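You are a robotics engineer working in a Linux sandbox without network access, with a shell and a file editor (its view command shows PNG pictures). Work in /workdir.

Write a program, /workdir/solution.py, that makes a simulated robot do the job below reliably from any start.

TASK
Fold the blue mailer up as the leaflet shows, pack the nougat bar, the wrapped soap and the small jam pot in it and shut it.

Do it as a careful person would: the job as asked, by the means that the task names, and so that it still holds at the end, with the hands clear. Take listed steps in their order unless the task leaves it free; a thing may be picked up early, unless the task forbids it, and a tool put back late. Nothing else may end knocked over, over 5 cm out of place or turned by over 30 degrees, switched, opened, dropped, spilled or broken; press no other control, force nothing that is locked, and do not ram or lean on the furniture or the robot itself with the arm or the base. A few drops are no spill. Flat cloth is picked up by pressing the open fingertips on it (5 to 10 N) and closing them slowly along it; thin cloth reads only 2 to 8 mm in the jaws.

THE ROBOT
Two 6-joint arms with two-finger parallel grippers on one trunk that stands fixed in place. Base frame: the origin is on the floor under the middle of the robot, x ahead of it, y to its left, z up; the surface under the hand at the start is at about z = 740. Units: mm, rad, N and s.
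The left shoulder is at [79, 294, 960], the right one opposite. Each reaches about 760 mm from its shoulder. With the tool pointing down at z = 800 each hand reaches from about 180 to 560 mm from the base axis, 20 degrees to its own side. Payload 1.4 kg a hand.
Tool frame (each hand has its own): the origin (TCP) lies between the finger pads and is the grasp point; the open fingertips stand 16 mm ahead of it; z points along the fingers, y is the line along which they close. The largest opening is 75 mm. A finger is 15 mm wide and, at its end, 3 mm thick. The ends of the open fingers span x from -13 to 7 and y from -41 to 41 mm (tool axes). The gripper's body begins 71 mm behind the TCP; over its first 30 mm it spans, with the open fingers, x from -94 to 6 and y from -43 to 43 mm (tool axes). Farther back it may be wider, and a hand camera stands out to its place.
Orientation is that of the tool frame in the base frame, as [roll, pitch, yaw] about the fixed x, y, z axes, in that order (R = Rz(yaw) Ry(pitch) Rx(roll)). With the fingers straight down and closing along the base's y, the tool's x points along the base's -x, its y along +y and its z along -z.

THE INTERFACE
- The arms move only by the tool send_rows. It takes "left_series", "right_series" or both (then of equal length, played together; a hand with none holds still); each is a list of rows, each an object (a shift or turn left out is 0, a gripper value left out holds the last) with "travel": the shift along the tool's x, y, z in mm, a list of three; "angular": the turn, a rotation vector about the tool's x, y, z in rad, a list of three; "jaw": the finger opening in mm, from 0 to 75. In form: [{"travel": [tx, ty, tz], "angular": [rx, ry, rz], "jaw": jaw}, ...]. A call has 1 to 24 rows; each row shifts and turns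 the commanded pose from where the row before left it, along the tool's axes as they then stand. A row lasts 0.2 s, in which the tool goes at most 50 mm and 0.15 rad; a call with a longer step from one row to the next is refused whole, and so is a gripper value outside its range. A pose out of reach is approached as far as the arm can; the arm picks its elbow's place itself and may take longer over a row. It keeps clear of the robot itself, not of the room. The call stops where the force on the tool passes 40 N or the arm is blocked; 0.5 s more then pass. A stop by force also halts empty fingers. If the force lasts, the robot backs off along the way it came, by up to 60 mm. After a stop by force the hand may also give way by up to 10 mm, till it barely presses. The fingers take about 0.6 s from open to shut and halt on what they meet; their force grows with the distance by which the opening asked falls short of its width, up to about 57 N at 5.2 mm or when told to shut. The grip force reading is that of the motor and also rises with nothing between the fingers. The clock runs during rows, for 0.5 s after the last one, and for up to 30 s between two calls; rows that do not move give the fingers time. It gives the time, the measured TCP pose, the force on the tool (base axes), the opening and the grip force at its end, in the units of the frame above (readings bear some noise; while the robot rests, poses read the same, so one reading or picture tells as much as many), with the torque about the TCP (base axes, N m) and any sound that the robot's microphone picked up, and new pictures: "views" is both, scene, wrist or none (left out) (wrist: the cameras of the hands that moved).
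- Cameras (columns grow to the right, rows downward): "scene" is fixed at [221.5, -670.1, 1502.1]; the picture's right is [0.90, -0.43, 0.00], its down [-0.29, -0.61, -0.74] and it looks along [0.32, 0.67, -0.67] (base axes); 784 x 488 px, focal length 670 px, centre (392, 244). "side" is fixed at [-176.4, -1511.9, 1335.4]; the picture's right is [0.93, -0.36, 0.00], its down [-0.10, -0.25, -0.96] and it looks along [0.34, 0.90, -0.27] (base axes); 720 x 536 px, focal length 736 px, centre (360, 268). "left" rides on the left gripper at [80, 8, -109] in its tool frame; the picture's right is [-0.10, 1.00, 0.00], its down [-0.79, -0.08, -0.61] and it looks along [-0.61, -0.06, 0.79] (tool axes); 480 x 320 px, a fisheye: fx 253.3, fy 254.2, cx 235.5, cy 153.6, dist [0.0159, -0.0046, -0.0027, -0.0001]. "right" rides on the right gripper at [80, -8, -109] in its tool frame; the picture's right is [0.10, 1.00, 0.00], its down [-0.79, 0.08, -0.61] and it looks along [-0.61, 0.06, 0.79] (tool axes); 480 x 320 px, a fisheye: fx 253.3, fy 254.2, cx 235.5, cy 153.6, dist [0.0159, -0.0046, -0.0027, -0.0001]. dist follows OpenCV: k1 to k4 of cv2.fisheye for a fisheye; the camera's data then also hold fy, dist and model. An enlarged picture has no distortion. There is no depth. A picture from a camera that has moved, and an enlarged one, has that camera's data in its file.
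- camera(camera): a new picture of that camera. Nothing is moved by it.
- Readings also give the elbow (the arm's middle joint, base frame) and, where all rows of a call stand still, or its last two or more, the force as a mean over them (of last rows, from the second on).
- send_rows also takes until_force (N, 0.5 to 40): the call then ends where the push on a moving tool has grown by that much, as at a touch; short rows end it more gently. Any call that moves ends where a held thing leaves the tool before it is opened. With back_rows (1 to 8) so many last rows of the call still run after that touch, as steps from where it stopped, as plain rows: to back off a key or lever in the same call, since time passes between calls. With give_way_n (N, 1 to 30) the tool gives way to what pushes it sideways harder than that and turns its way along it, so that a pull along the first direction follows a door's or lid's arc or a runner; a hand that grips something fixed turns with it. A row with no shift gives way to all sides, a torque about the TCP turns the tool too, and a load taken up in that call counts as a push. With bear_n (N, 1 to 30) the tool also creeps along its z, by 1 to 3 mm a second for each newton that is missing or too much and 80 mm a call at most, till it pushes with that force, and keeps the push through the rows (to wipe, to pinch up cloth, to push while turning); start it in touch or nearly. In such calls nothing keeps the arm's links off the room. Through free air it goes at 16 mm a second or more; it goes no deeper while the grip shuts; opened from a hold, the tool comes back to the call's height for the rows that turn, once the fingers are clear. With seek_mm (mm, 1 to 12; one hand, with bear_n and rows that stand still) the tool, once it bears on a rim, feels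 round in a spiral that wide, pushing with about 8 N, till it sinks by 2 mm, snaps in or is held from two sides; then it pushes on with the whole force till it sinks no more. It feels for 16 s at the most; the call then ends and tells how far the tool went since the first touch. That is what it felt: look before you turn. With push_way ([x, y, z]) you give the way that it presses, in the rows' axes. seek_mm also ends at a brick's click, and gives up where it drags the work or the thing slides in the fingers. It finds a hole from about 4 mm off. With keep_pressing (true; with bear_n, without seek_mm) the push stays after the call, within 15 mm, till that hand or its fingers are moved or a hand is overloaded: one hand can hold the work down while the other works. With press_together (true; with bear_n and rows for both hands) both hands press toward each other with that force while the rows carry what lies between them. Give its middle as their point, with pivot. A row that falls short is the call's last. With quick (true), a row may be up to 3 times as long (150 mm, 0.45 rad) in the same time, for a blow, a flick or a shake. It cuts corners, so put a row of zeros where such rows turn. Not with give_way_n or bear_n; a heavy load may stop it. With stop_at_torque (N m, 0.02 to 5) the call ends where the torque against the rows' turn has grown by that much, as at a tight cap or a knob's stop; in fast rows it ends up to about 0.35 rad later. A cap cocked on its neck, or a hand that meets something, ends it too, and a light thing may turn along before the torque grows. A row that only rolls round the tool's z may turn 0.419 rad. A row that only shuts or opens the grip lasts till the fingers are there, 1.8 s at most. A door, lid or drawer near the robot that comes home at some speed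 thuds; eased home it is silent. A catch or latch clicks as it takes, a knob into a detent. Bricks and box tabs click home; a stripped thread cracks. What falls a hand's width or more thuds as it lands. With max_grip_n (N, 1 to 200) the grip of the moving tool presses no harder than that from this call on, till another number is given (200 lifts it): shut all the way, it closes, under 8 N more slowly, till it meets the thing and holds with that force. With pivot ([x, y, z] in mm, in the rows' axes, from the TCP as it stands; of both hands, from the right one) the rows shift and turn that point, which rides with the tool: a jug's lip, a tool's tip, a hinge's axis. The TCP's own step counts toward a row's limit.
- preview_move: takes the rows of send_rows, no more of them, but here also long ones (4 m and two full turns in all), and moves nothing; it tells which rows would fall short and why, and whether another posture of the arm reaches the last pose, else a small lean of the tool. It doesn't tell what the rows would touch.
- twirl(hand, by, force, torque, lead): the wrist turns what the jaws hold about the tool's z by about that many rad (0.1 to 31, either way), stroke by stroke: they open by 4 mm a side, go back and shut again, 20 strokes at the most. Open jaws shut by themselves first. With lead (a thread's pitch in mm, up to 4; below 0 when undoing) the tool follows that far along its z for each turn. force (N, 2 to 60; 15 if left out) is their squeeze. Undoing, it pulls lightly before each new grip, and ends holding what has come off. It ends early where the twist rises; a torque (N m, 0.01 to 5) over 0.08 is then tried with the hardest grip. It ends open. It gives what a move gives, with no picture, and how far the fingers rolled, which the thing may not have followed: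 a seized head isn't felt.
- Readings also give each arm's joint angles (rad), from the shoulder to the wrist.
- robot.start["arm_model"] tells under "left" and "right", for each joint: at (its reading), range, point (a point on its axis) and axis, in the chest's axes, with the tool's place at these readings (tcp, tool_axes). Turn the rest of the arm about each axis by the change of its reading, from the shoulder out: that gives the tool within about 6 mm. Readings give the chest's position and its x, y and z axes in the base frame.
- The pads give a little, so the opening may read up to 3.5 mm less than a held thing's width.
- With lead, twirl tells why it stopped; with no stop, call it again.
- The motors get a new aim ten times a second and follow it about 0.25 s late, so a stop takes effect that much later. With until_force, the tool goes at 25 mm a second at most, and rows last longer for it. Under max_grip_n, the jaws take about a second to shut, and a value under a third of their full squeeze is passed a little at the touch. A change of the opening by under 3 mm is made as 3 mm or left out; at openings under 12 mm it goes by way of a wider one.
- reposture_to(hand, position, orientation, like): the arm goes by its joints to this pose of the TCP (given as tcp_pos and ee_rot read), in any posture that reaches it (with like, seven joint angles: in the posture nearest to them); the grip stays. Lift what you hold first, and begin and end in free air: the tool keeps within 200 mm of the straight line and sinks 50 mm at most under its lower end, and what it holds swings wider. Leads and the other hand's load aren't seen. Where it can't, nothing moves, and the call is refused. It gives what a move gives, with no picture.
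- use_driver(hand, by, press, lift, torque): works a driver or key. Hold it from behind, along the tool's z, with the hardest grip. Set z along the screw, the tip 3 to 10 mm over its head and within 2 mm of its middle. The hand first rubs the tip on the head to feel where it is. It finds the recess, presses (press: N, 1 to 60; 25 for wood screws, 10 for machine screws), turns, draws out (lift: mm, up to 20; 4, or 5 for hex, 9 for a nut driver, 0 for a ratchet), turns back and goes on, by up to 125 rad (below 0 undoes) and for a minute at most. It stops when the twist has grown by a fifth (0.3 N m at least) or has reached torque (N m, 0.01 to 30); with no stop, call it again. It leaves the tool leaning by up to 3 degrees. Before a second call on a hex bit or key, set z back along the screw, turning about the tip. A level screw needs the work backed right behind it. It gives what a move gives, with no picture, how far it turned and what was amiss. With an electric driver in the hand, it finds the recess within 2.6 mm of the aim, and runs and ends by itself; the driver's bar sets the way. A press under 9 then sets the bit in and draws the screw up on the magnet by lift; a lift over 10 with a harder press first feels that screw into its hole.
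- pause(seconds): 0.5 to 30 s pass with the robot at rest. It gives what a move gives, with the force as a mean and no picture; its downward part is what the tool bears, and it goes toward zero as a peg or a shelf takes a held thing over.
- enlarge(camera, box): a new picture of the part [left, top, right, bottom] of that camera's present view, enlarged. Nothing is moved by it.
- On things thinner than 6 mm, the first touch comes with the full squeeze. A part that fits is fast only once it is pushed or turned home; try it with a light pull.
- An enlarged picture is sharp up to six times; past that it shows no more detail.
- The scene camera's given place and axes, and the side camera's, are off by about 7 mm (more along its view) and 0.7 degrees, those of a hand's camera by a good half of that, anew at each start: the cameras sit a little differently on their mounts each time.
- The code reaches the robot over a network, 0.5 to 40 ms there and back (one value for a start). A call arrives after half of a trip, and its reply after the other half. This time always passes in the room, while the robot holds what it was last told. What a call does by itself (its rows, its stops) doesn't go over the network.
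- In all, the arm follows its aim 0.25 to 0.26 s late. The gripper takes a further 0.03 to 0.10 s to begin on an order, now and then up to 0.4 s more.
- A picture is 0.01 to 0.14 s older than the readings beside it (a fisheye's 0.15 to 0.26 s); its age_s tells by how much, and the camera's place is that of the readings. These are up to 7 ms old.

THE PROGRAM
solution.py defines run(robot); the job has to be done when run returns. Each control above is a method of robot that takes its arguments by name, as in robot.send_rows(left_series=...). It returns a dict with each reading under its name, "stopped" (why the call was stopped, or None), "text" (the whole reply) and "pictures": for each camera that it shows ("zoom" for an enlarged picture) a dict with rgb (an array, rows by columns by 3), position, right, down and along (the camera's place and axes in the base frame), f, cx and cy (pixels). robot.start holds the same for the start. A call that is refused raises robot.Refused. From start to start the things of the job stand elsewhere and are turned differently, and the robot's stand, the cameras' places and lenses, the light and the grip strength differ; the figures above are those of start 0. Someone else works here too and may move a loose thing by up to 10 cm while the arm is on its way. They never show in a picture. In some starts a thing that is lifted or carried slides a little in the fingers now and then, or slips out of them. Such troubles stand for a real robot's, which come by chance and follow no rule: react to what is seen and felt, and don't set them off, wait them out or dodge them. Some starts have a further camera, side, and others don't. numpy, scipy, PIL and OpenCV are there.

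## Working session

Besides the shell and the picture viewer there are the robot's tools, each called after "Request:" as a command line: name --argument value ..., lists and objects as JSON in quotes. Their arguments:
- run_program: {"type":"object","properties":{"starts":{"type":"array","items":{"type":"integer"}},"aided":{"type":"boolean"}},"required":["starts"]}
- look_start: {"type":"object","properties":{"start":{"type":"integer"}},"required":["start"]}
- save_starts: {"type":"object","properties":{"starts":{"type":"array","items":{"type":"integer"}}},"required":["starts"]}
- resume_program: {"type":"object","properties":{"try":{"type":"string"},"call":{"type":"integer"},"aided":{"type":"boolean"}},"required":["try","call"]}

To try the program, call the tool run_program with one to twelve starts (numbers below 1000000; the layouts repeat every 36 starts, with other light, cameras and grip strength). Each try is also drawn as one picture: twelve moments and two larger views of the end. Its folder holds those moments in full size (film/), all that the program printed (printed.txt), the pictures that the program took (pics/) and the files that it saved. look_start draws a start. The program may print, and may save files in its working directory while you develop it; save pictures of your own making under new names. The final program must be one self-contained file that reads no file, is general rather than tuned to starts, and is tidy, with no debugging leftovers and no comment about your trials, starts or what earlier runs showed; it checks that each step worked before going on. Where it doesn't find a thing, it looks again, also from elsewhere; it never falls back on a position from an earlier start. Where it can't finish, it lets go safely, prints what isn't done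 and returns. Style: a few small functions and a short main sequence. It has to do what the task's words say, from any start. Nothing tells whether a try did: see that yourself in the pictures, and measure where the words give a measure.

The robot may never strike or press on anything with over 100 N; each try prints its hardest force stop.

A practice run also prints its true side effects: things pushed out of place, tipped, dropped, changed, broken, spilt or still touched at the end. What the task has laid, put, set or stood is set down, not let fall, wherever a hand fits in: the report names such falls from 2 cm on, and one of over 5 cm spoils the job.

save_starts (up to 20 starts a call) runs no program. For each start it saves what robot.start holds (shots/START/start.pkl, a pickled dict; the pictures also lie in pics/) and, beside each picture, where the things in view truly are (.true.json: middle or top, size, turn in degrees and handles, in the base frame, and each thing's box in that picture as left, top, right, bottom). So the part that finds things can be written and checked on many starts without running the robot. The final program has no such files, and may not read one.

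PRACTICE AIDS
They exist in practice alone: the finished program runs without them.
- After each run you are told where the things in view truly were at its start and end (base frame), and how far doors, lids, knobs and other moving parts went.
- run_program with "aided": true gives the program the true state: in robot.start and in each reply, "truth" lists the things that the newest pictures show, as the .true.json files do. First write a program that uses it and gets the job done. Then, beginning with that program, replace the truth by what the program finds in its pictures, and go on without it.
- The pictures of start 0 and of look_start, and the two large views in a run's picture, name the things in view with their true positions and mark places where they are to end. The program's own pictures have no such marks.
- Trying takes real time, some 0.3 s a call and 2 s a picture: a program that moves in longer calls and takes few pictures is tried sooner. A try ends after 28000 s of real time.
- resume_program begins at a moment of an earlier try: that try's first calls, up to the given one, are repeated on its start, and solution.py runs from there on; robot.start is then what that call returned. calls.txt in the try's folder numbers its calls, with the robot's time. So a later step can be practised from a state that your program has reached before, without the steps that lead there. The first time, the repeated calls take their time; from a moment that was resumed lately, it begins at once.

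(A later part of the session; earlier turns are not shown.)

Request:
run_program --starts '[78,80,82,83,84,86,89,95,96,98,101,107]' --aided true

```text
start 78: the program ran to its end; ended at 539 s after 347 calls; force stops 0; side effects: none; picture: runs/076_start78/film.png
truly, at the start (base frame, mm): blue mailer middle [442.0, -148.0, 741.0], turned -97.0 degrees; nougat bar middle [647.0, 109.0, 748.0], turned 25.0 degrees; blue mailer inside top [446.0, -148.0, 743.0], turned -97.0 degrees; wrapped soap middle [545.0, 145.0, 750.0], turned 156.0 degrees; small jam pot middle [462.0, 127.0, 755.0], turned -52.0 degrees; blue mailer front wall middle [356.0, -137.0, 741.0], turned to -0.0 degrees (shut 90.0, open 0.0); blue mailer right front ear middle [343.0, -251.0, 741.0], turned to -0.0 degrees (shut 90.0, open 0.0); blue mailer right outer wall middle [426.0, -271.0, 741.0], turned to -0.0 degrees (shut 90.0, open 0.0); blue mailer right wall top middle [422.0, -304.0, 741.0], turned to 0.0 degrees (shut 90.0, open 0.0); blue mailer left front ear middle [372.0, -23.0, 741.0], turned to -0.0 degrees (shut 90.0, open 0.0); blue mailer right inner wall middle [418.0, -337.0, 741.0], turned to 0.0 degrees (shut 90.0, open 0.0); blue mailer back wall middle [529.0, -159.0, 741.0], turned to -0.0 degrees (shut 90.0, open 0.0); blue mailer left outer wall middle [458.0, -25.0, 741.0], turned to -0.0 degrees (shut 90.0, open 0.0); blue mailer right back ear middle [513.0, -272.0, 741.0], turned to 0.0 degrees (shut 90.0, open 0.0); blue mailer left wall top middle [462.0, 9.0, 741.0], turned to -0.0 degrees (shut 90.0, open 0.0); blue mailer left inner wall middle [466.0, 42.0, 741.0], turned to 0.0 degrees (shut 90.0, open 0.0)
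truly, at the end (base frame, mm): blue mailer right wall top middle [385.0, -178.0, 803.0], turned to 82.4 degrees (shut 90.0, open 0.0); blue mailer right outer wall middle [385.0, -181.0, 772.0], turned to 89.6 degrees (shut 90.0, open 0.0); blue mailer right inner wall middle [385.0, -174.0, 773.0], turned to 96.9 degrees (shut 90.0, open 0.0); blue mailer right lid wing middle [385.0, -169.0, 779.0], turned to 92.0 degrees (shut 90.0, open 0.0); blue mailer lid middle [384.0, -88.0, 802.0], turned to 89.5 degrees (shut 90.0, open 0.0); blue mailer tuck flap middle [330.0, -88.0, 774.0], turned to 90.2 degrees (shut 90.0, open 0.0); blue mailer front wall middle [327.0, -88.0, 772.0], turned to 89.1 degrees (shut 90.0, open 0.0); blue mailer back wall middle [440.0, -87.0, 772.0], turned to 91.3 degrees (shut 90.0, open 0.0); blue mailer left wall top middle [383.0, 3.0, 803.0], turned to 79.9 degrees (shut 90.0, open 0.0); blue mailer left lid wing middle [383.0, -11.0, 780.0], turned to 103.3 degrees (shut 90.0, open 0.0); blue mailer left outer wall middle [383.0, 6.0, 772.0], turned to 89.6 degrees (shut 90.0, open 0.0)
truly, parts that move: blue mailer front wall turns from 90 (shut) to 0 (open) degrees: -0 at the start, -0 to 138.2 on the way, 89.1 at the end; blue mailer right front ear turns from 90 (shut) to 0 (open) degrees: -0 at the start, -2.7 to 172 on the way, 89.5 at the end; blue mailer right outer wall turns from 90 (shut) to 0 (open) degrees: -0 at the start, -1.3 to 90.4 on the way, 89.6 at the end; blue mailer right wall top turns from 90 (shut) to 0 (open) degrees: 0 at the start, -0.1 to 99.2 on the way, 82.4 at the end; blue mailer left front ear turns from 90 (shut) to 0 (open) degrees: -0 at the start, -2.7 to 164 on the way, 89.5 at the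 end; blue mailer right inner wall turns from 90 (shut) to 0 (open) degrees: 0 at the start, 0 to 101.6 on the way, 96.9 at the end; blue mailer back wall turns from 90 (shut) to 0 (open) degrees: -0 at the start, -1.5 to 92.4 on the way, 91.3 at the end; blue mailer left outer wall turns from 90 (shut) to 0 (open) degrees: -0 at the start, -6.2 to 90.5 on the way, 89.6 at the end
The mailer is folded, packed and shut.

start 80: the program ran to its end; ended at 548 s after 357 calls; force stops 0; side effects: none; picture: runs/076_start80/film.png
truly, at the start (base frame, mm): blue mailer middle [456.0, -181.0, 741.0], turned -95.0 degrees; nougat bar middle [486.0, 140.0, 748.0], turned 116.0 degrees; blue mailer inside top [460.0, -181.0, 743.0], turned -95.0 degrees; wrapped soap middle [684.0, 50.0, 750.0], turned 136.0 degrees; small jam pot middle [680.0, 146.0, 755.0], turned -144.0 degrees; blue mailer front wall middle [369.0, -173.0, 741.0], turned to 0.0 degrees (shut 90.0, open 0.0); blue mailer left front ear middle [381.0, -58.0, 741.0], turned to -0.0 degrees (shut 90.0, open 0.0); blue mailer right front ear middle [359.0, -287.0, 741.0], turned to -0.0 degrees (shut 90.0, open 0.0); blue mailer left outer wall middle [468.0, -58.0, 741.0], turned to -0.0 degrees (shut 90.0, open 0.0); blue mailer left wall top middle [471.0, -24.0, 741.0], turned to 0.0 degrees (shut 90.0, open 0.0); blue mailer left inner wall middle [474.0, 9.0, 741.0], turned to 0.0 degrees (shut 90.0, open 0.0); blue mailer right outer wall middle [444.0, -304.0, 741.0], turned to -0.0 degrees (shut 90.0, open 0.0); blue mailer right wall top middle [441.0, -338.0, 741.0], turned to 0.0 degrees (shut 90.0, open 0.0); blue mailer back wall middle [542.0, -189.0, 741.0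], turned to -0.0 degrees (shut 90.0, open 0.0); blue mailer left back ear middle [552.0, -75.0, 741.0], turned to 0.0 degrees (shut 90.0, open 0.0); blue mailer right inner wall middle [437.0, -371.0, 741.0], turned to 0.0 degrees (shut 90.0, open 0.0)
truly, at the end (base frame, mm): blue mailer middle [405.0, -85.0, 741.0], turned -90.0 degrees; blue mailer right wall top middle [404.0, -176.0, 803.0], turned to 81.8 degrees (shut 90.0, open 0.0); blue mailer right outer wall middle [404.0, -179.0, 772.0], turned to 89.6 degrees (shut 90.0, open 0.0); blue mailer right inner wall middle [404.0, -172.0, 773.0], turned to 97.5 degrees (shut 90.0, open 0.0); blue mailer right lid wing middle [404.0, -167.0, 779.0], turned to 91.5 degrees (shut 90.0, open 0.0); blue mailer lid middle [405.0, -85.0, 801.0], turned to 90.3 degrees (shut 90.0, open 0.0); blue mailer tuck flap middle [351.0, -85.0, 773.0], turned to 89.4 degrees (shut 90.0, open 0.0); blue mailer front wall middle [348.0, -85.0, 772.0], turned to 89.1 degrees (shut 90.0, open 0.0); blue mailer back wall middle [461.0, -86.0, 772.0], turned to 91.3 degrees (shut 90.0, open 0.0); blue mailer left wall top middle [406.0, 5.0, 803.0], turned to 80.9 degrees (shut 90.0, open 0.0); blue mailer left lid wing middle [406.0, -9.0, 779.0], turned to 103.3 degrees (shut 90.0, open 0.0)
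truly, parts that move: blue mailer front wall turns from 90 (shut) to 0 (open) degrees: 0 at the start, 0 to 138.7 on the way, 89.1 at the end; blue mailer left front ear turns from 90 (shut) to 0 (open) degrees: -0 at the start, -3.2 to 166.5 on the way, 89.5 at the end; blue mailer right front ear turns from 90 (shut) to 0 (open) degrees: -0 at the start, -3.2 to 172 on the way, 89.5 at the end; blue mailer left outer wall turns from 90 (shut) to 0 (open) degrees: -0 at the start, -3.5 to 90.5 on the way, 89.6 at the end; blue mailer left wall top turns from 90 (shut) to 0 (open) degrees: 0 at the start, -0.2 to 81.1 on the way, 80.9 at the end; blue mailer left inner wall turns from 90 (shut) to 0 (open) degrees: 0 at the start, 0 to 123.7 on the way, 98.4 at the end; blue mailer right outer wall turns from 90 (shut) to 0 (open) degrees: -0 at the start, -1.5 to 90.4 on the way, 89.6 at the end; blue mailer right wall top turns from 90 (shut) to 0 (open) degrees: 0 at the start, 0 to 99.3 on the way, 81.8 at the end
The mailer is folded, packed and shut.

start 82: the program ran to its end; ended at 553 s after 357 calls; force stops 0; side effects: none; picture: runs/076_start82/film.png
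truly, at the start (base frame, mm): blue mailer middle [474.0, -308.0, 741.0], turned -117.0 degrees; nougat bar middle [711.0, -30.0, 748.0], turned 100.0 degrees; blue mailer inside top [478.0, -310.0, 743.0], turned -117.0 degrees; wrapped soap middle [497.0, 14.0, 750.0], turned 66.0 degrees; small jam pot middle [417.0, -14.0, 755.0], turned -51.0 degrees; blue mailer right front ear middle [346.0, -372.0, 741.0], turned to -0.0 degrees (shut 90.0, open 0.0); blue mailer front wall middle [397.0, -269.0, 741.0], turned to 0.0 degrees (shut 90.0, open 0.0); blue mailer right outer wall middle [418.0, -419.0, 741.0], turned to -0.0 degrees (shut 90.0, open 0.0); blue mailer left front ear middle [449.0, -167.0, 741.0], turned to -0.0 degrees (shut 90.0, open 0.0); blue mailer right wall top middle [403.0, -449.0, 741.0], turned to 0.0 degrees (shut 90.0, open 0.0); blue mailer right inner wall middle [388.0, -479.0, 741.0], turned to 0.0 degrees (shut 90.0, open 0.0); blue mailer left outer wall middle [530.0, -198.0, 741.0], turned to -0.0 degrees (shut 90.0, open 0.0); blue mailer right back ear middle [499.0, -450.0, 741.0], turned to 0.0 degrees (shut 90.0, open 0.0); blue mailer back wall middle [552.0, -348.0, 741.0], turned to -0.0 degrees (shut 90.0, open 0.0); blue mailer left wall top middle [545.0, -167.0, 741.0], turned to 0.0 degrees (shut 90.0, open 0.0); blue mailer left inner wall middle [560.0, -138.0, 741.0], turned to 0.0 degrees (shut 90.0, open 0.0)
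truly, at the end (base frame, mm): blue mailer middle [388.0, -179.0, 741.0], turned -127.0 degrees; nougat bar middle [710.0, -120.0, 748.0], turned 98.0 degrees; blue mailer inside top [391.0, -181.0, 743.0], turned -127.0 degrees; wrapped soap middle [415.0, -145.0, 753.0], turned 142.0 degrees; small jam pot middle [357.0, -215.0, 758.0], turned -23.0 degrees; blue mailer right lid wing middle [371.0, -298.0, 858.0], turned to 0.5 degrees (shut 90.0, open 0.0); blue mailer right wall top middle [333.0, -251.0, 803.0], turned to 80.7 degrees (shut 90.0, open 0.0); blue mailer tuck flap middle [436.0, -215.0, 939.0], turned to 0.9 degrees (shut 90.0, open 0.0); blue mailer right outer wall middle [331.0, -253.0, 772.0], turned to 89.6 degrees (shut 90.0, open 0.0); blue mailer right inner wall middle [335.0, -248.0, 774.0], turned to 98.5 degrees (shut 90.0, open 0.0); blue mailer lid middle [434.0, -214.0, 857.0], turned to -0.4 degrees (shut 90.0, open 0.0); blue mailer back wall middle [433.0, -213.0, 772.0], turned to 89.2 degrees (shut 90.0, open 0.0); blue mailer front wall middle [342.0, -145.0, 772.0], turned to 89.1 degrees (shut 90.0, open 0.0); blue mailer left lid wing middle [498.0, -131.0, 858.0], turned to 0.0 degrees (shut 90.0, open 0.0); blue mailer left wall top middle [442.0, -107.0, 803.0], turned to 80.5 degrees (shut 90.0, open 0.0); blue mailer left inner wall middle [440.0, -110.0, 774.0], turned to 98.7 degrees (shut 90.0, open 0.0)
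truly, parts that move: blue mailer right front ear turns from 90 (shut) to 0 (open) degrees: -0 at the start, -2.8 to 172 on the way, 89.5 at the end; blue mailer front wall turns from 90 (shut) to 0 (open) degrees: 0 at the start, 0 to 138.2 on the way, 89.1 at the end; blue mailer right outer wall turns from 90 (shut) to 0 (open) degrees: -0 at the start, -1.3 to 90.4 on the way, 89.6 at the end; blue mailer left front ear turns from 90 (shut) to 0 (open) degrees: -0 at the start, -2.7 to 166.5 on the way, 89.5 at the end; blue mailer right wall top turns from 90 (shut) to 0 (open) degrees: 0 at the start, 0 to 99.2 on the way, 80.7 at the end; blue mailer right inner wall turns from 90 (shut) to 0 (open) degrees: 0 at the start, 0 to 107.8 on the way, 98.5 at the end; blue mailer left outer wall turns from 90 (shut) to 0 (open) degrees: -0 at the start, -4.2 to 90.5 on the way, 89.6 at the end; blue mailer right back ear turns from 90 (shut) to 0 (open) degrees: 0 at the start, -1.3 to 172 on the way, 89.5 at the end
Stopped: not packed: nougat bar. Not done: packing the goods, shutting the lid

start 83: the program ran to its end; ended at 589 s after 391 calls; force stops 0; side effects: none; picture: runs/076_start83/film.png
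truly, at the start (base frame, mm): blue mailer middle [442.0, -174.0, 741.0], turned -101.0 degrees; nougat bar middle [494.0, 120.0, 748.0], turned 67.0 degrees; blue mailer inside top [446.0, -175.0, 743.0], turned -101.0 degrees; wrapped soap middle [675.0, 66.0, 750.0], turned 96.0 degrees; small jam pot middle [560.0, 26.0, 755.0], turned -177.0 degrees; blue mailer front wall middle [357.0, -158.0, 741.0], turned to 0.0 degrees (shut 90.0, open 0.0); blue mailer left front ear middle [379.0, -46.0, 741.0], turned to -0.0 degrees (shut 90.0, open 0.0); blue mailer right front ear middle [336.0, -272.0, 741.0], turned to -0.0 degrees (shut 90.0, open 0.0); blue mailer left outer wall middle [465.0, -53.0, 741.0], turned to -0.0 degrees (shut 90.0, open 0.0); blue mailer right outer wall middle [419.0, -296.0, 741.0], turned to -0.0 degrees (shut 90.0, open 0.0); blue mailer left wall top middle [471.0, -19.0, 741.0], turned to 0.0 degrees (shut 90.0, open 0.0); blue mailer right wall top middle [413.0, -330.0, 741.0], turned to 0.0 degrees (shut 90.0, open 0.0); blue mailer left inner wall middle [477.0, 13.0, 741.0], turned to 0.0 degrees (shut 90.0, open 0.0); blue mailer back wall middle [528.0, -191.0, 741.0], turned to -0.0 degrees (shut 90.0, open 0.0); blue mailer right inner wall middle [406.0, -362.0, 741.0], turned to 0.0 degrees (shut 90.0, open 0.0); blue mailer left back ear middle [547.0, -77.0, 741.0], turned to 0.0 degrees (shut 90.0, open 0.0)
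truly, at the end (base frame, mm): blue mailer middle [405.0, -93.0, 741.0], turned -88.0 degrees; blue mailer right wall top middle [409.0, -183.0, 803.0], turned to 82.7 degrees (shut 90.0, open 0.0); blue mailer right outer wall middle [409.0, -186.0, 772.0], turned to 89.6 degrees (shut 90.0, open 0.0); blue mailer right inner wall middle [409.0, -179.0, 773.0], turned to 96.6 degrees (shut 90.0, open 0.0); blue mailer right lid wing middle [409.0, -174.0, 778.0], turned to 93.0 degrees (shut 90.0, open 0.0); blue mailer front wall middle [349.0, -95.0, 772.0], turned to 89.1 degrees (shut 90.0, open 0.0); blue mailer lid middle [406.0, -93.0, 800.0], turned to 91.2 degrees (shut 90.0, open 0.0); blue mailer tuck flap middle [352.0, -95.0, 771.0], turned to 88.4 degrees (shut 90.0, open 0.0); blue mailer back wall middle [461.0, -91.0, 772.0], turned to 91.3 degrees (shut 90.0, open 0.0); blue mailer left wall top middle [402.0, -3.0, 803.0], turned to 79.4 degrees (shut 90.0, open 0.0); blue mailer left lid wing middle [403.0, -16.0, 778.0], turned to 103.3 degrees (shut 90.0, open 0.0); blue mailer left outer wall middle [402.0, 1.0, 772.0], turned to 89.6 degrees (shut 90.0, open 0.0); blue mailer left inner wall middle [402.0, -6.0, 774.0], turned to 99.9 degrees (shut 90.0, open 0.0)
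truly, parts that move: blue mailer front wall turns from 90 (shut) to 0 (open) degrees: 0 at the start, 0 to 138.2 on the way, 89.1 at the end; blue mailer left front ear turns from 90 (shut) to 0 (open) degrees: -0 at the start, -2.7 to 166.9 on the way, 89.5 at the end; blue mailer right front ear turns from 90 (shut) to 0 (open) degrees: -0 at the start, -2.8 to 172 on the way, 89.5 at the end; blue mailer left outer wall turns from 90 (shut) to 0 (open) degrees: -0 at the start, -5.6 to 90.5 on the way, 89.6 at the end; blue mailer right outer wall turns from 90 (shut) to 0 (open) degrees: -0 at the start, -1.3 to 90.4 on the way, 89.6 at the end; blue mailer left wall top turns from 90 (shut) to 0 (open) degrees: 0 at the start, -1.2 to 80.1 on the way, 79.4 at the end; blue mailer right wall top turns from 90 (shut) to 0 (open) degrees: 0 at the start, 0 to 96.4 on the way, 82.7 at the end; blue mailer left inner wall turns from 90 (shut) to 0 (open) degrees: 0 at the start, -0.6 to 124.5 on the way, 99.9 at the end
The mailer is folded, packed and shut.

start 84: the program ran to its end; ended at 539 s after 350 calls; force stops 0; side effects: none; picture: runs/076_start84/film.png
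truly, at the start (base frame, mm): blue mailer middle [382.0, -133.0, 741.0], turned -85.0 degrees; nougat bar middle [709.0, 197.0, 748.0], turned -157.0 degrees; blue mailer inside top [386.0, -132.0, 743.0], turned -85.0 degrees; wrapped soap middle [549.0, 117.0, 750.0], turned 129.0 degrees; small jam pot middle [385.0, 209.0, 755.0], turned 110.0 degrees; blue mailer left front ear middle [286.0, -26.0, 741.0], turned to -0.0 degrees (shut 90.0, open 0.0); blue mailer front wall middle [296.0, -141.0, 741.0], turned to -0.0 degrees (shut 90.0, open 0.0); blue mailer left outer wall middle [371.0, -9.0, 741.0], turned to -0.0 degrees (shut 90.0, open 0.0); blue mailer left wall top middle [368.0, 25.0, 741.0], turned to 0.0 degrees (shut 90.0, open 0.0); blue mailer left inner wall middle [365.0, 58.0, 741.0], turned to 0.0 degrees (shut 90.0, open 0.0); blue mailer right front ear middle [308.0, -255.0, 741.0], turned to -0.0 degrees (shut 90.0, open 0.0); blue mailer left back ear middle [457.0, -10.0, 741.0], turned to 0.0 degrees (shut 90.0, open 0.0); blue mailer back wall middle [469.0, -124.0, 741.0], turned to -0.0 degrees (shut 90.0, open 0.0); blue mailer right outer wall middle [394.0, -256.0, 741.0], turned to -0.0 degrees (shut 90.0, open 0.0); blue mailer right wall top middle [397.0, -290.0, 741.0], turned to 0.0 degrees (shut 90.0, open 0.0); blue mailer right back ear middle [478.0, -239.0, 741.0], turned to 0.0 degrees (shut 90.0, open 0.0)
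truly, at the end (base frame, mm): blue mailer middle [392.0, -84.0, 741.0], turned -92.0 degrees; blue mailer right wall top middle [390.0, -174.0, 803.0], turned to 82.0 degrees (shut 90.0, open 0.0); blue mailer right outer wall middle [389.0, -178.0, 772.0], turned to 89.6 degrees (shut 90.0, open 0.0); blue mailer right inner wall middle [390.0, -171.0, 773.0], turned to 97.3 degrees (shut 90.0, open 0.0); blue mailer right lid wing middle [390.0, -166.0, 778.0], turned to 91.7 degrees (shut 90.0, open 0.0); blue mailer lid middle [393.0, -84.0, 800.0], turned to 91.2 degrees (shut 90.0, open 0.0); blue mailer front wall middle [335.0, -83.0, 772.0], turned to 89.1 degrees (shut 90.0, open 0.0); blue mailer tuck flap middle [338.0, -83.0, 771.0], turned to 88.4 degrees (shut 90.0, open 0.0); blue mailer back wall middle [448.0, -86.0, 772.0], turned to 91.3 degrees (shut 90.0, open 0.0); blue mailer left wall top middle [395.0, 6.0, 803.0], turned to 80.6 degrees (shut 90.0, open 0.0); blue mailer left lid wing middle [395.0, -8.0, 778.0], turned to 103.3 degrees (shut 90.0, open 0.0); blue mailer left front ear middle [363.0, 7.0, 771.0], turned to 89.5 degrees (shut 90.0, open 0.0); blue mailer left outer wall middle [395.0, 9.0, 772.0], turned to 89.6 degrees (shut 90.0, open 0.0)
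truly, parts that move: blue mailer left front ear turns from 90 (shut) to 0 (open) degrees: -0 at the start, -2.7 to 166 on the way, 89.5 at the end; blue mailer front wall turns from 90 (shut) to 0 (open) degrees: -0 at the start, -0 to 138.2 on the way, 89.1 at the end; blue mailer left outer wall turns from 90 (shut) to 0 (open) degrees: -0 at the start, -4.3 to 90.5 on the way, 89.6 at the end; blue mailer left wall top turns from 90 (shut) to 0 (open) degrees: 0 at the start, -0.6 to 80.8 on the way, 80.6 at the end; blue mailer left inner wall turns from 90 (shut) to 0 (open) degrees: 0 at the start, -0.2 to 124.1 on the way, 98.6 at the end; blue mailer right front ear turns from 90 (shut) to 0 (open) degrees: -0 at the start, -2.7 to 172 on the way, 89.5 at the end; blue mailer left back ear turns from 90 (shut) to 0 (open) degrees: 0 at the start, -1.1 to 172 on the way, 89.5 at the end; blue mailer back wall turns from 90 (shut) to 0 (open) degrees: -0 at the start, -1.6 to 92.4 on the way, 91.3 at the end
The mailer is folded, packed and shut.

start 86: the program ran to its end; ended at 505 s after 323 calls; force stops 0; side effects: none; picture: runs/076_start86/film.png
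truly, at the start (base frame, mm): blue mailer middle [340.0, -12.0, 741.0], turned -85.0 degrees; nougat bar middle [656.0, 179.0, 748.0], turned 156.0 degrees; blue mailer inside top [344.0, -12.0, 743.0], turned -85.0 degrees; wrapped soap middle [426.0, 208.0, 750.0], turned -96.0 degrees; small jam pot middle [551.0, 200.0, 755.0], turned -74.0 degrees; blue mailer front wall middle [253.0, -19.0, 741.0], turned to 0.0 degrees (shut 90.0, open 0.0); blue mailer right front ear middle [264.0, -134.0, 741.0], turned to -0.0 degrees (shut 90.0, open 0.0); blue mailer right outer wall middle [350.0, -136.0, 741.0], turned to -0.0 degrees (shut 90.0, open 0.0); blue mailer left front ear middle [245.0, 95.0, 741.0], turned to -0.0 degrees (shut 90.0, open 0.0); blue mailer right wall top middle [353.0, -170.0, 741.0], turned to 0.0 degrees (shut 90.0, open 0.0); blue mailer left outer wall middle [330.0, 111.0, 741.0], turned to -0.0 degrees (shut 90.0, open 0.0); blue mailer back wall middle [427.0, -5.0, 741.0], turned to -0.0 degrees (shut 90.0, open 0.0); blue mailer left inner wall middle [324.0, 178.0, 741.0], turned to 0.0 degrees (shut 90.0, open 0.0); blue mailer left wall top middle [327.0, 145.0, 741.0], turned to 0.0 degrees (shut 90.0, open 0.0); blue mailer right back ear middle [434.0, -120.0, 741.0], turned to 0.0 degrees (shut 90.0, open 0.0); blue mailer right inner wall middle [355.0, -203.0, 741.0], turned to 0.0 degrees (shut 90.0, open 0.0)
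truly, at the end (base frame, mm): blue mailer middle [391.0, -86.0, 741.0], turned -91.0 degrees; blue mailer right wall top middle [389.0, -176.0, 803.0], turned to 81.6 degrees (shut 90.0, open 0.0); blue mailer right outer wall middle [389.0, -179.0, 772.0], turned to 89.6 degrees (shut 90.0, open 0.0); blue mailer right inner wall middle [389.0, -172.0, 774.0], turned to 97.6 degrees (shut 90.0, open 0.0); blue mailer right lid wing middle [389.0, -167.0, 779.0], turned to 92.1 degrees (shut 90.0, open 0.0); blue mailer lid middle [391.0, -86.0, 801.0], turned to 90.3 degrees (shut 90.0, open 0.0); blue mailer tuck flap middle [337.0, -85.0, 773.0], turned to 89.4 degrees (shut 90.0, open 0.0); blue mailer front wall middle [334.0, -85.0, 772.0], turned to 89.1 degrees (shut 90.0, open 0.0); blue mailer back wall middle [446.0, -87.0, 772.0], turned to 91.3 degrees (shut 90.0, open 0.0); blue mailer left wall top middle [392.0, 4.0, 803.0], turned to 80.1 degrees (shut 90.0, open 0.0); blue mailer left outer wall middle [392.0, 8.0, 772.0], turned to 89.6 degrees (shut 90.0, open 0.0); blue mailer left lid wing middle [392.0, -9.0, 779.0], turned to 103.3 degrees (shut 90.0, open 0.0)
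truly, parts that move: blue mailer front wall turns from 90 (shut) to 0 (open) degrees: 0 at the start, 0 to 137.7 on the way, 89.1 at the end; blue mailer right front ear turns from 90 (shut) to 0 (open) degrees: -0 at the start, -2.5 to 172 on the way, 89.5 at the end; blue mailer right outer wall turns from 90 (shut) to 0 (open) degrees: -0 at the start, -1.1 to 90.4 on the way, 89.6 at the end; blue mailer left front ear turns from 90 (shut) to 0 (open) degrees: -0 at the start, -2.5 to 164.9 on the way, 89.5 at the end; blue mailer right wall top turns from 90 (shut) to 0 (open) degrees: 0 at the start, 0 to 99.1 on the way, 81.6 at the end; blue mailer left outer wall turns from 90 (shut) to 0 (open) degrees: -0 at the start, -5.1 to 90.5 on the way, 89.6 at the end; blue mailer back wall turns from 90 (shut) to 0 (open) degrees: -0 at the start, -0.8 to 92.4 on the way, 91.3 at the end; blue mailer left inner wall turns from 90 (shut) to 0 (open) degrees: 0 at the start, -0.7 to 125.1 on the way, 99.1 at the end
The mailer is folded, packed and shut.

start 89: the program ran to its end; ended at 557 s after 358 calls; force stops 0; side effects: none; picture: runs/076_start89/film.png
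truly, at the start (base frame, mm): blue mailer middle [449.0, -270.0, 741.0], turned -117.0 degrees; nougat bar middle [525.0, 37.0, 748.0], turned 130.0 degrees; blue mailer inside top [452.0, -271.0, 743.0], turned -117.0 degrees; wrapped soap middle [680.0, -16.0, 750.0], turned 54.0 degrees; small jam pot middle [420.0, 53.0, 755.0], turned 148.0 degrees; blue mailer front wall middle [371.0, -230.0, 741.0], turned to 0.0 degrees (shut 90.0, open 0.0); blue mailer right front ear middle [320.0, -333.0, 741.0], turned to -0.0 degrees (shut 90.0, open 0.0); blue mailer right outer wall middle [392.0, -380.0, 741.0], turned to -0.0 degrees (shut 90.0, open 0.0); blue mailer left front ear middle [425.0, -128.0, 741.0], turned to -0.0 degrees (shut 90.0, open 0.0); blue mailer right wall top middle [376.0, -410.0, 741.0], turned to 0.0 degrees (shut 90.0, open 0.0); blue mailer right inner wall middle [361.0, -440.0, 741.0], turned to 0.0 degrees (shut 90.0, open 0.0); blue mailer left outer wall middle [505.0, -159.0, 741.0], turned to -0.0 degrees (shut 90.0, open 0.0); blue mailer back wall middle [526.0, -309.0, 741.0], turned to -0.0 degrees (shut 90.0, open 0.0); blue mailer right back ear middle [472.0, -411.0, 741.0], turned to 0.0 degrees (shut 90.0, open 0.0); blue mailer left wall top middle [521.0, -129.0, 741.0], turned to 0.0 degrees (shut 90.0, open 0.0); blue mailer left inner wall middle [536.0, -100.0, 741.0], turned to 0.0 degrees (shut 90.0, open 0.0)
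truly, at the end (base frame, mm): blue mailer middle [394.0, -86.0, 741.0], turned -90.0 degrees; blue mailer right wall top middle [393.0, -176.0, 803.0], turned to 81.2 degrees (shut 90.0, open 0.0); blue mailer right outer wall middle [393.0, -180.0, 772.0], turned to 89.6 degrees (shut 90.0, open 0.0); blue mailer right inner wall middle [393.0, -173.0, 774.0], turned to 98.1 degrees (shut 90.0, open 0.0); blue mailer right lid wing middle [393.0, -167.0, 779.0], turned to 93.8 degrees (shut 90.0, open 0.0); blue mailer lid middle [394.0, -86.0, 801.0], turned to 90.0 degrees (shut 90.0, open 0.0); blue mailer tuck flap middle [340.0, -86.0, 773.0], turned to 89.6 degrees (shut 90.0, open 0.0); blue mailer front wall middle [337.0, -86.0, 772.0], turned to 89.1 degrees (shut 90.0, open 0.0); blue mailer back wall middle [450.0, -87.0, 772.0], turned to 91.3 degrees (shut 90.0, open 0.0); blue mailer left wall top middle [394.0, 4.0, 803.0], turned to 80.6 degrees (shut 90.0, open 0.0); blue mailer left lid wing middle [394.0, -9.0, 779.0], turned to 103.3 degrees (shut 90.0, open 0.0); blue mailer left outer wall middle [394.0, 7.0, 772.0], turned to 89.6 degrees (shut 90.0, open 0.0)
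truly, parts that move: blue mailer front wall turns from 90 (shut) to 0 (open) degrees: 0 at the start, 0 to 137.4 on the way, 89.1 at the end; blue mailer right front ear turns from 90 (shut) to 0 (open) degrees: -0 at the start, -2 to 172 on the way, 89.5 at the end; blue mailer right outer wall turns from 90 (shut) to 0 (open) degrees: -0 at the start, -1.2 to 90.4 on the way, 89.6 at the end; blue mailer left front ear turns from 90 (shut) to 0 (open) degrees: -0 at the start, -2 to 164.9 on the way, 89.5 at the end; blue mailer right wall top turns from 90 (shut) to 0 (open) degrees: 0 at the start, 0 to 99.4 on the way, 81.2 at the end; blue mailer right inner wall turns from 90 (shut) to 0 (open) degrees: 0 at the start, 0 to 109.2 on the way, 98.1 at the end; blue mailer left outer wall turns from 90 (shut) to 0 (open) degrees: -0 at the start, -4 to 90.5 on the way, 89.6 at the end; blue mailer back wall turns from 90 (shut) to 0 (open) degrees: -0 at the start, -2.2 to 91.3 on the way, 91.3 at the end
The mailer is folded, packed and shut.

start 95: the program ran to its end; ended at 558 s after 359 calls; force stops 0; side effects: none; picture: runs/076_start95/film.png
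truly, at the start (base frame, mm): blue mailer middle [476.0, -27.0, 741.0], turned -123.0 degrees; nougat bar middle [618.0, 273.0, 748.0], turned -73.0 degrees; blue mailer inside top [479.0, -30.0, 743.0], turned -123.0 degrees; wrapped soap middle [621.0, 179.0, 750.0], turned 69.0 degrees; small jam pot middle [426.0, 239.0, 755.0], turned 30.0 degrees; blue mailer left front ear middle [465.0, 116.0, 741.0], turned to -0.0 degrees (shut 90.0, open 0.0); blue mailer right front ear middle [342.0, -78.0, 741.0], turned to -0.0 degrees (shut 90.0, open 0.0); blue mailer front wall middle [403.0, 19.0, 741.0], turned to 0.0 degrees (shut 90.0, open 0.0); blue mailer right wall top middle [391.0, -160.0, 741.0], turned to 0.0 degrees (shut 90.0, open 0.0); blue mailer right outer wall middle [409.0, -132.0, 741.0], turned to -0.0 degrees (shut 90.0, open 0.0); blue mailer right inner wall middle [373.0, -189.0, 741.0], turned to 0.0 degrees (shut 90.0, open 0.0); blue mailer left outer wall middle [542.0, 77.0, 741.0], turned to 0.0 degrees (shut 90.0, open 0.0); blue mailer left wall top middle [561.0, 106.0, 741.0], turned to 0.0 degrees (shut 90.0, open 0.0); blue mailer left inner wall middle [579.0, 134.0, 741.0], turned to 0.0 degrees (shut 90.0, open 0.0); blue mailer right back ear middle [486.0, -170.0, 741.0], turned to 0.0 degrees (shut 90.0, open 0.0); blue mailer back wall middle [549.0, -74.0, 741.0], turned to -0.0 degrees (shut 90.0, open 0.0)
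truly, at the end (base frame, mm): blue mailer middle [412.0, -86.0, 741.0], turned -90.0 degrees; blue mailer right wall top middle [411.0, -176.0, 803.0], turned to 81.9 degrees (shut 90.0, open 0.0); blue mailer right outer wall middle [411.0, -179.0, 772.0], turned to 89.6 degrees (shut 90.0, open 0.0); blue mailer right inner wall middle [411.0, -172.0, 773.0], turned to 97.4 degrees (shut 90.0, open 0.0); blue mailer right lid wing middle [411.0, -167.0, 779.0], turned to 92.5 degrees (shut 90.0, open 0.0); blue mailer lid middle [412.0, -86.0, 802.0], turned to 89.4 degrees (shut 90.0, open 0.0); blue mailer tuck flap middle [358.0, -86.0, 774.0], turned to 90.2 degrees (shut 90.0, open 0.0); blue mailer front wall middle [355.0, -86.0, 772.0], turned to 89.1 degrees (shut 90.0, open 0.0); blue mailer back wall middle [467.0, -86.0, 772.0], turned to 91.3 degrees (shut 90.0, open 0.0); blue mailer left wall top middle [412.0, 4.0, 803.0], turned to 79.6 degrees (shut 90.0, open 0.0); blue mailer left lid wing middle [412.0, -9.0, 780.0], turned to 103.3 degrees (shut 90.0, open 0.0); blue mailer left outer wall middle [412.0, 8.0, 772.0], turned to 89.6 degrees (shut 90.0, open 0.0)
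truly, parts that move: blue mailer left front ear turns from 90 (shut) to 0 (open) degrees: -0 at the start, -3 to 165.8 on the way, 89.5 at the end; blue mailer right front ear turns from 90 (shut) to 0 (open) degrees: -0 at the start, -3 to 172 on the way, 89.5 at the end; blue mailer front wall turns from 90 (shut) to 0 (open) degrees: 0 at the start, 0 to 138.5 on the way, 89.1 at the end; blue mailer right wall top turns from 90 (shut) to 0 (open) degrees: 0 at the start, 0 to 99.2 on the way, 81.9 at the end; blue mailer right outer wall turns from 90 (shut) to 0 (open) degrees: -0 at the start, -1.3 to 90.4 on the way, 89.6 at the end; blue mailer right inner wall turns from 90 (shut) to 0 (open) degrees: 0 at the start, 0 to 102 on the way, 97.4 at the end; blue mailer left outer wall turns from 90 (shut) to 0 (open) degrees: 0 at the start, -4.1 to 90.5 on the way, 89.6 at the end; blue mailer left wall top turns from 90 (shut) to 0 (open) degrees: 0 at the start, -0.5 to 79.7 on the way, 79.6 at the end
The mailer is folded, packed and shut.

start 96: the program ran to its end; ended at 430 s after 291 calls; force stops 0; side effects: none; picture: runs/076_start96/film.png
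truly, at the start (base frame, mm): blue mailer middle [468.0, -321.0, 741.0], turned -71.0 degrees; nougat bar middle [713.0, 8.0, 748.0], turned 112.0 degrees; blue mailer inside top [472.0, -320.0, 743.0], turned -71.0 degrees; wrapped soap middle [512.0, 6.0, 750.0], turned 34.0 degrees; small jam pot middle [486.0, 124.0, 755.0], turned 117.0 degrees; blue mailer left front ear middle [350.0, -240.0, 741.0], turned to -0.0 degrees (shut 90.0, open 0.0); blue mailer front wall middle [386.0, -349.0, 741.0], turned to 0.0 degrees (shut 90.0, open 0.0); blue mailer left outer wall middle [428.0, -204.0, 741.0], turned to -0.0 degrees (shut 90.0, open 0.0); blue mailer left wall top middle [417.0, -172.0, 741.0], turned to 0.0 degrees (shut 90.0, open 0.0); blue mailer left inner wall middle [407.0, -140.0, 741.0], turned to 0.0 degrees (shut 90.0, open 0.0); blue mailer right front ear middle [423.0, -458.0, 741.0], turned to -0.0 degrees (shut 90.0, open 0.0); blue mailer left back ear middle [512.0, -185.0, 741.0], turned to 0.0 degrees (shut 90.0, open 0.0); blue mailer back wall middle [551.0, -293.0, 741.0], turned to -0.0 degrees (shut 90.0, open 0.0); blue mailer right outer wall middle [508.0, -439.0, 741.0], turned to -0.0 degrees (shut 90.0, open 0.0); blue mailer right wall top middle [518.0, -471.0, 741.0], turned to 0.0 degrees (shut 90.0, open 0.0); blue mailer left lid wing middle [599.0, -167.0, 741.0], turned to 0.0 degrees (shut 90.0, open 0.0)
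truly, at the end (base frame, mm): blue mailer middle [426.0, -186.0, 741.0], turned -102.0 degrees; nougat bar middle [713.0, 8.0, 748.0], turned 112.0 degrees; blue mailer inside top [430.0, -186.0, 743.0], turned -102.0 degrees; wrapped soap middle [528.0, 45.0, 750.0], turned 44.0 degrees; small jam pot middle [486.0, 124.0, 755.0], turned 117.0 degrees; blue mailer right lid wing middle [464.0, -301.0, 858.0], turned to -0.2 degrees (shut 90.0, open 0.0); blue mailer right wall top middle [407.0, -274.0, 803.0], turned to 81.2 degrees (shut 90.0, open 0.0); blue mailer right front ear middle [376.0, -267.0, 771.0], turned to 89.5 degrees (shut 90.0, open 0.0); blue mailer right outer wall middle [406.0, -277.0, 772.0], turned to 89.6 degrees (shut 90.0, open 0.0); blue mailer right inner wall middle [407.0, -270.0, 774.0], turned to 98.0 degrees (shut 90.0, open 0.0); blue mailer right back ear middle [439.0, -281.0, 772.0], turned to 89.5 degrees (shut 90.0, open 0.0); blue mailer tuck flap middle [489.0, -199.0, 939.0], turned to 0.7 degrees (shut 90.0, open 0.0); blue mailer lid middle [486.0, -199.0, 857.0], turned to -0.1 degrees (shut 90.0, open 0.0); blue mailer front wall middle [370.0, -174.0, 772.0], turned to 89.4 degrees (shut 90.0, open 0.0); blue mailer back wall middle [482.0, -198.0, 772.0], turned to 87.6 degrees (shut 90.0, open 0.0); blue mailer left wall top middle [445.0, -97.0, 804.0], turned to 72.8 degrees (shut 90.0, open 0.0)
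truly, parts that move: blue mailer left front ear turns from 90 (shut) to 0 (open) degrees: -0 at the start, -2.6 to 167.1 on the way, 89.5 at the end; blue mailer front wall turns from 90 (shut) to 0 (open) degrees: 0 at the start, 0 to 138 on the way, 89.4 at the end; blue mailer left outer wall turns from 90 (shut) to 0 (open) degrees: -0 at the start, -2.6 to 90.5 on the way, 89.8 at the end; blue mailer left wall top turns from 90 (shut) to 0 (open) degrees: 0 at the start, 0 to 77 on the way, 72.8 at the end; blue mailer left inner wall turns from 90 (shut) to 0 (open) degrees: 0 at the start, 0 to 124.5 on the way, 106.3 at the end; blue mailer right front ear turns from 90 (shut) to 0 (open) degrees: -0 at the start, -2.6 to 172 on the way, 89.5 at the end; blue mailer left back ear turns from 90 (shut) to 0 (open) degrees: 0 at the start, -1.7 to 169.7 on the way, 89.5 at the end; blue mailer back wall turns from 90 (shut) to 0 (open) degrees: -0 at the start, -2.4 to 92.4 on the way, 87.6 at the end
Stopped: the tabs of the left wall did not click. Not done: folding it, packing the goods, shutting the lid

start 98: the program ran to its end; ended at 559 s after 359 calls; force stops 1, the hardest at 40 N; side effects: none; picture: runs/076_start98/film.png
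truly, at the start (base frame, mm): blue mailer middle [363.0, -165.0, 741.0], turned -90.0 degrees; nougat bar middle [685.0, 118.0, 748.0], turned 179.0 degrees; blue mailer inside top [367.0, -165.0, 743.0], turned -90.0 degrees; wrapped soap middle [355.0, 151.0, 750.0], turned -17.0 degrees; small jam pot middle [492.0, 150.0, 755.0], turned -62.0 degrees; blue mailer front wall middle [276.0, -165.0, 741.0], turned to 0.0 degrees (shut 90.0, open 0.0); blue mailer left front ear middle [277.0, -50.0, 741.0], turned to -0.0 degrees (shut 90.0, open 0.0); blue mailer left outer wall middle [363.0, -41.0, 741.0], turned to -0.0 degrees (shut 90.0, open 0.0); blue mailer left wall top middle [363.0, -7.0, 741.0], turned to 0.0 degrees (shut 90.0, open 0.0); blue mailer back wall middle [450.0, -165.0, 741.0], turned to -0.0 degrees (shut 90.0, open 0.0); blue mailer right front ear middle [277.0, -279.0, 741.0], turned to -0.0 degrees (shut 90.0, open 0.0); blue mailer left inner wall middle [363.0, 27.0, 741.0], turned to 0.0 degrees (shut 90.0, open 0.0); blue mailer left back ear middle [449.0, -50.0, 741.0], turned to 0.0 degrees (shut 90.0, open 0.0); blue mailer right outer wall middle [363.0, -289.0, 741.0], turned to -0.0 degrees (shut 90.0, open 0.0); blue mailer right wall top middle [363.0, -322.0, 741.0], turned to 0.0 degrees (shut 90.0, open 0.0); blue mailer right back ear middle [449.0, -279.0, 741.0], turned to 0.0 degrees (shut 90.0, open 0.0)
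truly, at the end (base frame, mm): blue mailer middle [394.0, -81.0, 741.0], turned -89.0 degrees; blue mailer right wall top middle [395.0, -171.0, 803.0], turned to 82.1 degrees (shut 90.0, open 0.0); blue mailer right outer wall middle [395.0, -174.0, 772.0], turned to 89.6 degrees (shut 90.0, open 0.0); blue mailer right lid wing middle [394.0, -162.0, 780.0], turned to 91.8 degrees (shut 90.0, open 0.0); blue mailer right inner wall middle [395.0, -167.0, 773.0], turned to 97.1 degrees (shut 90.0, open 0.0); blue mailer tuck flap middle [340.0, -81.0, 776.0], turned to 91.1 degrees (shut 90.0, open 0.0); blue mailer lid middle [394.0, -81.0, 803.0], turned to 88.5 degrees (shut 90.0, open 0.0); blue mailer front wall middle [337.0, -81.0, 772.0], turned to 89.1 degrees (shut 90.0, open 0.0); blue mailer back wall middle [450.0, -80.0, 772.0], turned to 91.3 degrees (shut 90.0, open 0.0); blue mailer left wall top middle [393.0, 9.0, 803.0], turned to 79.9 degrees (shut 90.0, open 0.0); blue mailer left lid wing middle [392.0, -4.0, 781.0], turned to 103.3 degrees (shut 90.0, open 0.0); blue mailer left outer wall middle [393.0, 13.0, 772.0], turned to 89.6 degrees (shut 90.0, open 0.0)
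truly, parts that move: blue mailer front wall turns from 90 (shut) to 0 (open) degrees: 0 at the start, 0 to 137.9 on the way, 89.1 at the end; blue mailer left front ear turns from 90 (shut) to 0 (open) degrees: -0 at the start, -2.4 to 167.9 on the way, 89.5 at the end; blue mailer left outer wall turns from 90 (shut) to 0 (open) degrees: -0 at the start, -4.4 to 90.5 on the way, 89.6 at the end; blue mailer left wall top turns from 90 (shut) to 0 (open) degrees: 0 at the start, -0.7 to 80 on the way, 79.9 at the end; blue mailer back wall turns from 90 (shut) to 0 (open) degrees: -0 at the start, -1.3 to 91.3 on the way, 91.3 at the end; blue mailer right front ear turns from 90 (shut) to 0 (open) degrees: -0 at the start, -2.4 to 172 on the way, 89.5 at the end; blue mailer left inner wall turns from 90 (shut) to 0 (open) degrees: 0 at the start, -0.3 to 124.4 on the way, 99.3 at the end; blue mailer left back ear turns from 90 (shut) to 0 (open) degrees: 0 at the start, -0.2 to 172 on the way, 89.5 at the end
The mailer is folded, packed and shut.

start 101: the program ran to its end; ended at 552 s after 360 calls; force stops 0; side effects: none; picture: runs/076_start101/film.png
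truly, at the start (base frame, mm): blue mailer middle [480.0, -230.0, 741.0], turned -83.0 degrees; nougat bar middle [700.0, 3.0, 748.0], turned -179.0 degrees; blue mailer inside top [484.0, -230.0, 743.0], turned -83.0 degrees; wrapped soap middle [390.0, 33.0, 750.0], turned -30.0 degrees; small jam pot middle [517.0, 113.0, 755.0], turned 152.0 degrees; blue mailer front wall middle [394.0, -241.0, 741.0], turned to 0.0 degrees (shut 90.0, open 0.0); blue mailer left front ear middle [381.0, -127.0, 741.0], turned to -0.0 degrees (shut 90.0, open 0.0); blue mailer right front ear middle [409.0, -355.0, 741.0], turned to -0.0 degrees (shut 90.0, open 0.0); blue mailer left outer wall middle [465.0, -107.0, 741.0], turned to -0.0 degrees (shut 90.0, open 0.0); blue mailer left inner wall middle [456.0, -40.0, 741.0], turned to 0.0 degrees (shut 90.0, open 0.0); blue mailer left wall top middle [460.0, -73.0, 741.0], turned to 0.0 degrees (shut 90.0, open 0.0); blue mailer right outer wall middle [495.0, -353.0, 741.0], turned to -0.0 degrees (shut 90.0, open 0.0); blue mailer back wall middle [566.0, -220.0, 741.0], turned to -0.0 degrees (shut 90.0, open 0.0); blue mailer right wall top middle [499.0, -387.0, 741.0], turned to 0.0 degrees (shut 90.0, open 0.0); blue mailer left back ear middle [551.0, -106.0, 741.0], turned to 0.0 degrees (shut 90.0, open 0.0); blue mailer right inner wall middle [503.0, -420.0, 741.0], turned to 0.0 degrees (shut 90.0, open 0.0)
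truly, at the end (base frame, mm): blue mailer middle [405.0, -87.0, 741.0], turned -90.0 degrees; small jam pot middle [399.0, -132.0, 758.0], turned 173.0 degrees; blue mailer right wall top middle [405.0, -178.0, 803.0], turned to 81.8 degrees (shut 90.0, open 0.0); blue mailer right lid wing middle [401.0, -169.0, 791.0], turned to 91.8 degrees (shut 90.0, open 0.0); blue mailer right outer wall middle [405.0, -181.0, 772.0], turned to 89.6 degrees (shut 90.0, open 0.0); blue mailer right inner wall middle [405.0, -174.0, 773.0], turned to 97.5 degrees (shut 90.0, open 0.0); blue mailer tuck flap middle [352.0, -87.0, 797.0], turned to 99.3 degrees (shut 90.0, open 0.0); blue mailer lid middle [407.0, -87.0, 813.0], turned to 77.8 degrees (shut 90.0, open 0.0); blue mailer front wall middle [348.0, -87.0, 772.0], turned to 89.4 degrees (shut 90.0, open 0.0); blue mailer back wall middle [461.0, -88.0, 772.0], turned to 90.9 degrees (shut 90.0, open 0.0); blue mailer left lid wing middle [402.0, -11.0, 792.0], turned to 103.4 degrees (shut 90.0, open 0.0); blue mailer left wall top middle [406.0, 3.0, 803.0], turned to 80.4 degrees (shut 90.0, open 0.0)
truly, parts that move: blue mailer front wall turns from 90 (shut) to 0 (open) degrees: 0 at the start, 0 to 139 on the way, 89.4 at the end; blue mailer left front ear turns from 90 (shut) to 0 (open) degrees: -0 at the start, -3.4 to 165.4 on the way, 89.5 at the end; blue mailer right front ear turns from 90 (shut) to 0 (open) degrees: -0 at the start, -3.4 to 172 on the way, 89.5 at the end; blue mailer left outer wall turns from 90 (shut) to 0 (open) degrees: -0 at the start, -5.9 to 90.5 on the way, 89.6 at the end; blue mailer left inner wall turns from 90 (shut) to 0 (open) degrees: 0 at the start, -0.5 to 125.1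 on the way, 98.8 at the end; blue mailer left wall top turns from 90 (shut) to 0 (open) degrees: 0 at the start, -1.1 to 80.5 on the way, 80.4 at the end; blue mailer right outer wall turns from 90 (shut) to 0 (open) degrees: -0 at the start, -1.5 to 90.4 on the way, 89.6 at the end; blue mailer back wall turns from 90 (shut) to 0 (open) degrees: -0 at the start, -1.5 to 91.3 on the way, 90.9 at the end
The mailer is folded, packed and shut.

start 107: the program ran to its end; ended at 580 s after 376 calls; force stops 0; side effects: none; picture: runs/076_start107/film.png
truly, at the start (base frame, mm): blue mailer middle [425.0, -181.0, 741.0], turned -101.0 degrees; nougat bar middle [761.0, 147.0, 748.0], turned -63.0 degrees; blue mailer inside top [429.0, -182.0, 743.0], turned -101.0 degrees; wrapped soap middle [453.0, 91.0, 750.0], turned -162.0 degrees; small jam pot middle [591.0, 83.0, 755.0], turned -2.0 degrees; blue mailer front wall middle [340.0, -164.0, 741.0], turned to -0.0 degrees (shut 90.0, open 0.0); blue mailer left front ear middle [364.0, -51.0, 741.0], turned to -0.0 degrees (shut 90.0, open 0.0); blue mailer left inner wall middle [463.0, 6.0, 741.0], turned to 0.0 degrees (shut 90.0, open 0.0); blue mailer right front ear middle [319.0, -277.0, 741.0], turned to -0.0 degrees (shut 90.0, open 0.0); blue mailer left wall top middle [456.0, -26.0, 741.0], turned to 0.0 degrees (shut 90.0, open 0.0); blue mailer left outer wall middle [450.0, -59.0, 741.0], turned to -0.0 degrees (shut 90.0, open 0.0); blue mailer right outer wall middle [401.0, -303.0, 741.0], turned to -0.0 degrees (shut 90.0, open 0.0); blue mailer back wall middle [511.0, -198.0, 741.0], turned to -0.0 degrees (shut 90.0, open 0.0); blue mailer right wall top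 middle [394.0, -336.0, 741.0], turned to 0.0 degrees (shut 90.0, open 0.0); blue mailer left back ear middle [532.0, -85.0, 741.0], turned to 0.0 degrees (shut 90.0, open 0.0); blue mailer right inner wall middle [388.0, -368.0, 741.0], turned to 0.0 degrees (shut 90.0, open 0.0)
truly, at the end (base frame, mm): blue mailer right wall top middle [396.0, -175.0, 803.0], turned to 81.5 degrees (shut 90.0, open 0.0); blue mailer right outer wall middle [396.0, -178.0, 772.0], turned to 89.6 degrees (shut 90.0, open 0.0); blue mailer right lid wing middle [396.0, -165.0, 780.0], turned to 92.7 degrees (shut 90.0, open 0.0); blue mailer right inner wall middle [396.0, -171.0, 774.0], turned to 97.7 degrees (shut 90.0, open 0.0); blue mailer lid middle [398.0, -84.0, 803.0], turned to 88.5 degrees (shut 90.0, open 0.0); blue mailer tuck flap middle [343.0, -84.0, 776.0], turned to 91.1 degrees (shut 90.0, open 0.0); blue mailer front wall middle [340.0, -84.0, 772.0], turned to 89.1 degrees (shut 90.0, open 0.0); blue mailer back wall middle [453.0, -85.0, 772.0], turned to 91.3 degrees (shut 90.0, open 0.0); blue mailer left wall top middle [399.0, 6.0, 803.0], turned to 81.4 degrees (shut 90.0, open 0.0); blue mailer left lid wing middle [398.0, -8.0, 781.0], turned to 103.3 degrees (shut 90.0, open 0.0); blue mailer left outer wall middle [399.0, 9.0, 772.0], turned to 89.6 degrees (shut 90.0, open 0.0)
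truly, parts that move: blue mailer front wall turns from 90 (shut) to 0 (open) degrees: -0 at the start, -0 to 137.1 on the way, 89.1 at the end; blue mailer left front ear turns from 90 (shut) to 0 (open) degrees: -0 at the start, -1.7 to 167.8 on the way, 89.5 at the end; blue mailer left inner wall turns from 90 (shut) to 0 (open) degrees: 0 at the start, 0 to 124.1 on the way, 97.8 at the end; blue mailer right front ear turns from 90 (shut) to 0 (open) degrees: -0 at the start, -1.7 to 172 on the way, 89.5 at the end; blue mailer left wall top turns from 90 (shut) to 0 (open) degrees: 0 at the start, 0 to 81.5 on the way, 81.4 at the end; blue mailer left outer wall turns from 90 (shut) to 0 (open) degrees: -0 at the start, -3.9 to 90.5 on the way, 89.6 at the end; blue mailer right outer wall turns from 90 (shut) to 0 (open) degrees: -0 at the start, -1 to 90.4 on the way, 89.6 at the end; blue mailer back wall turns from 90 (shut) to 0 (open) degrees: -0 at the start, -0.8 to 137.8 on the way, 91.3 at the end
The mailer is folded, packed and shut.
```

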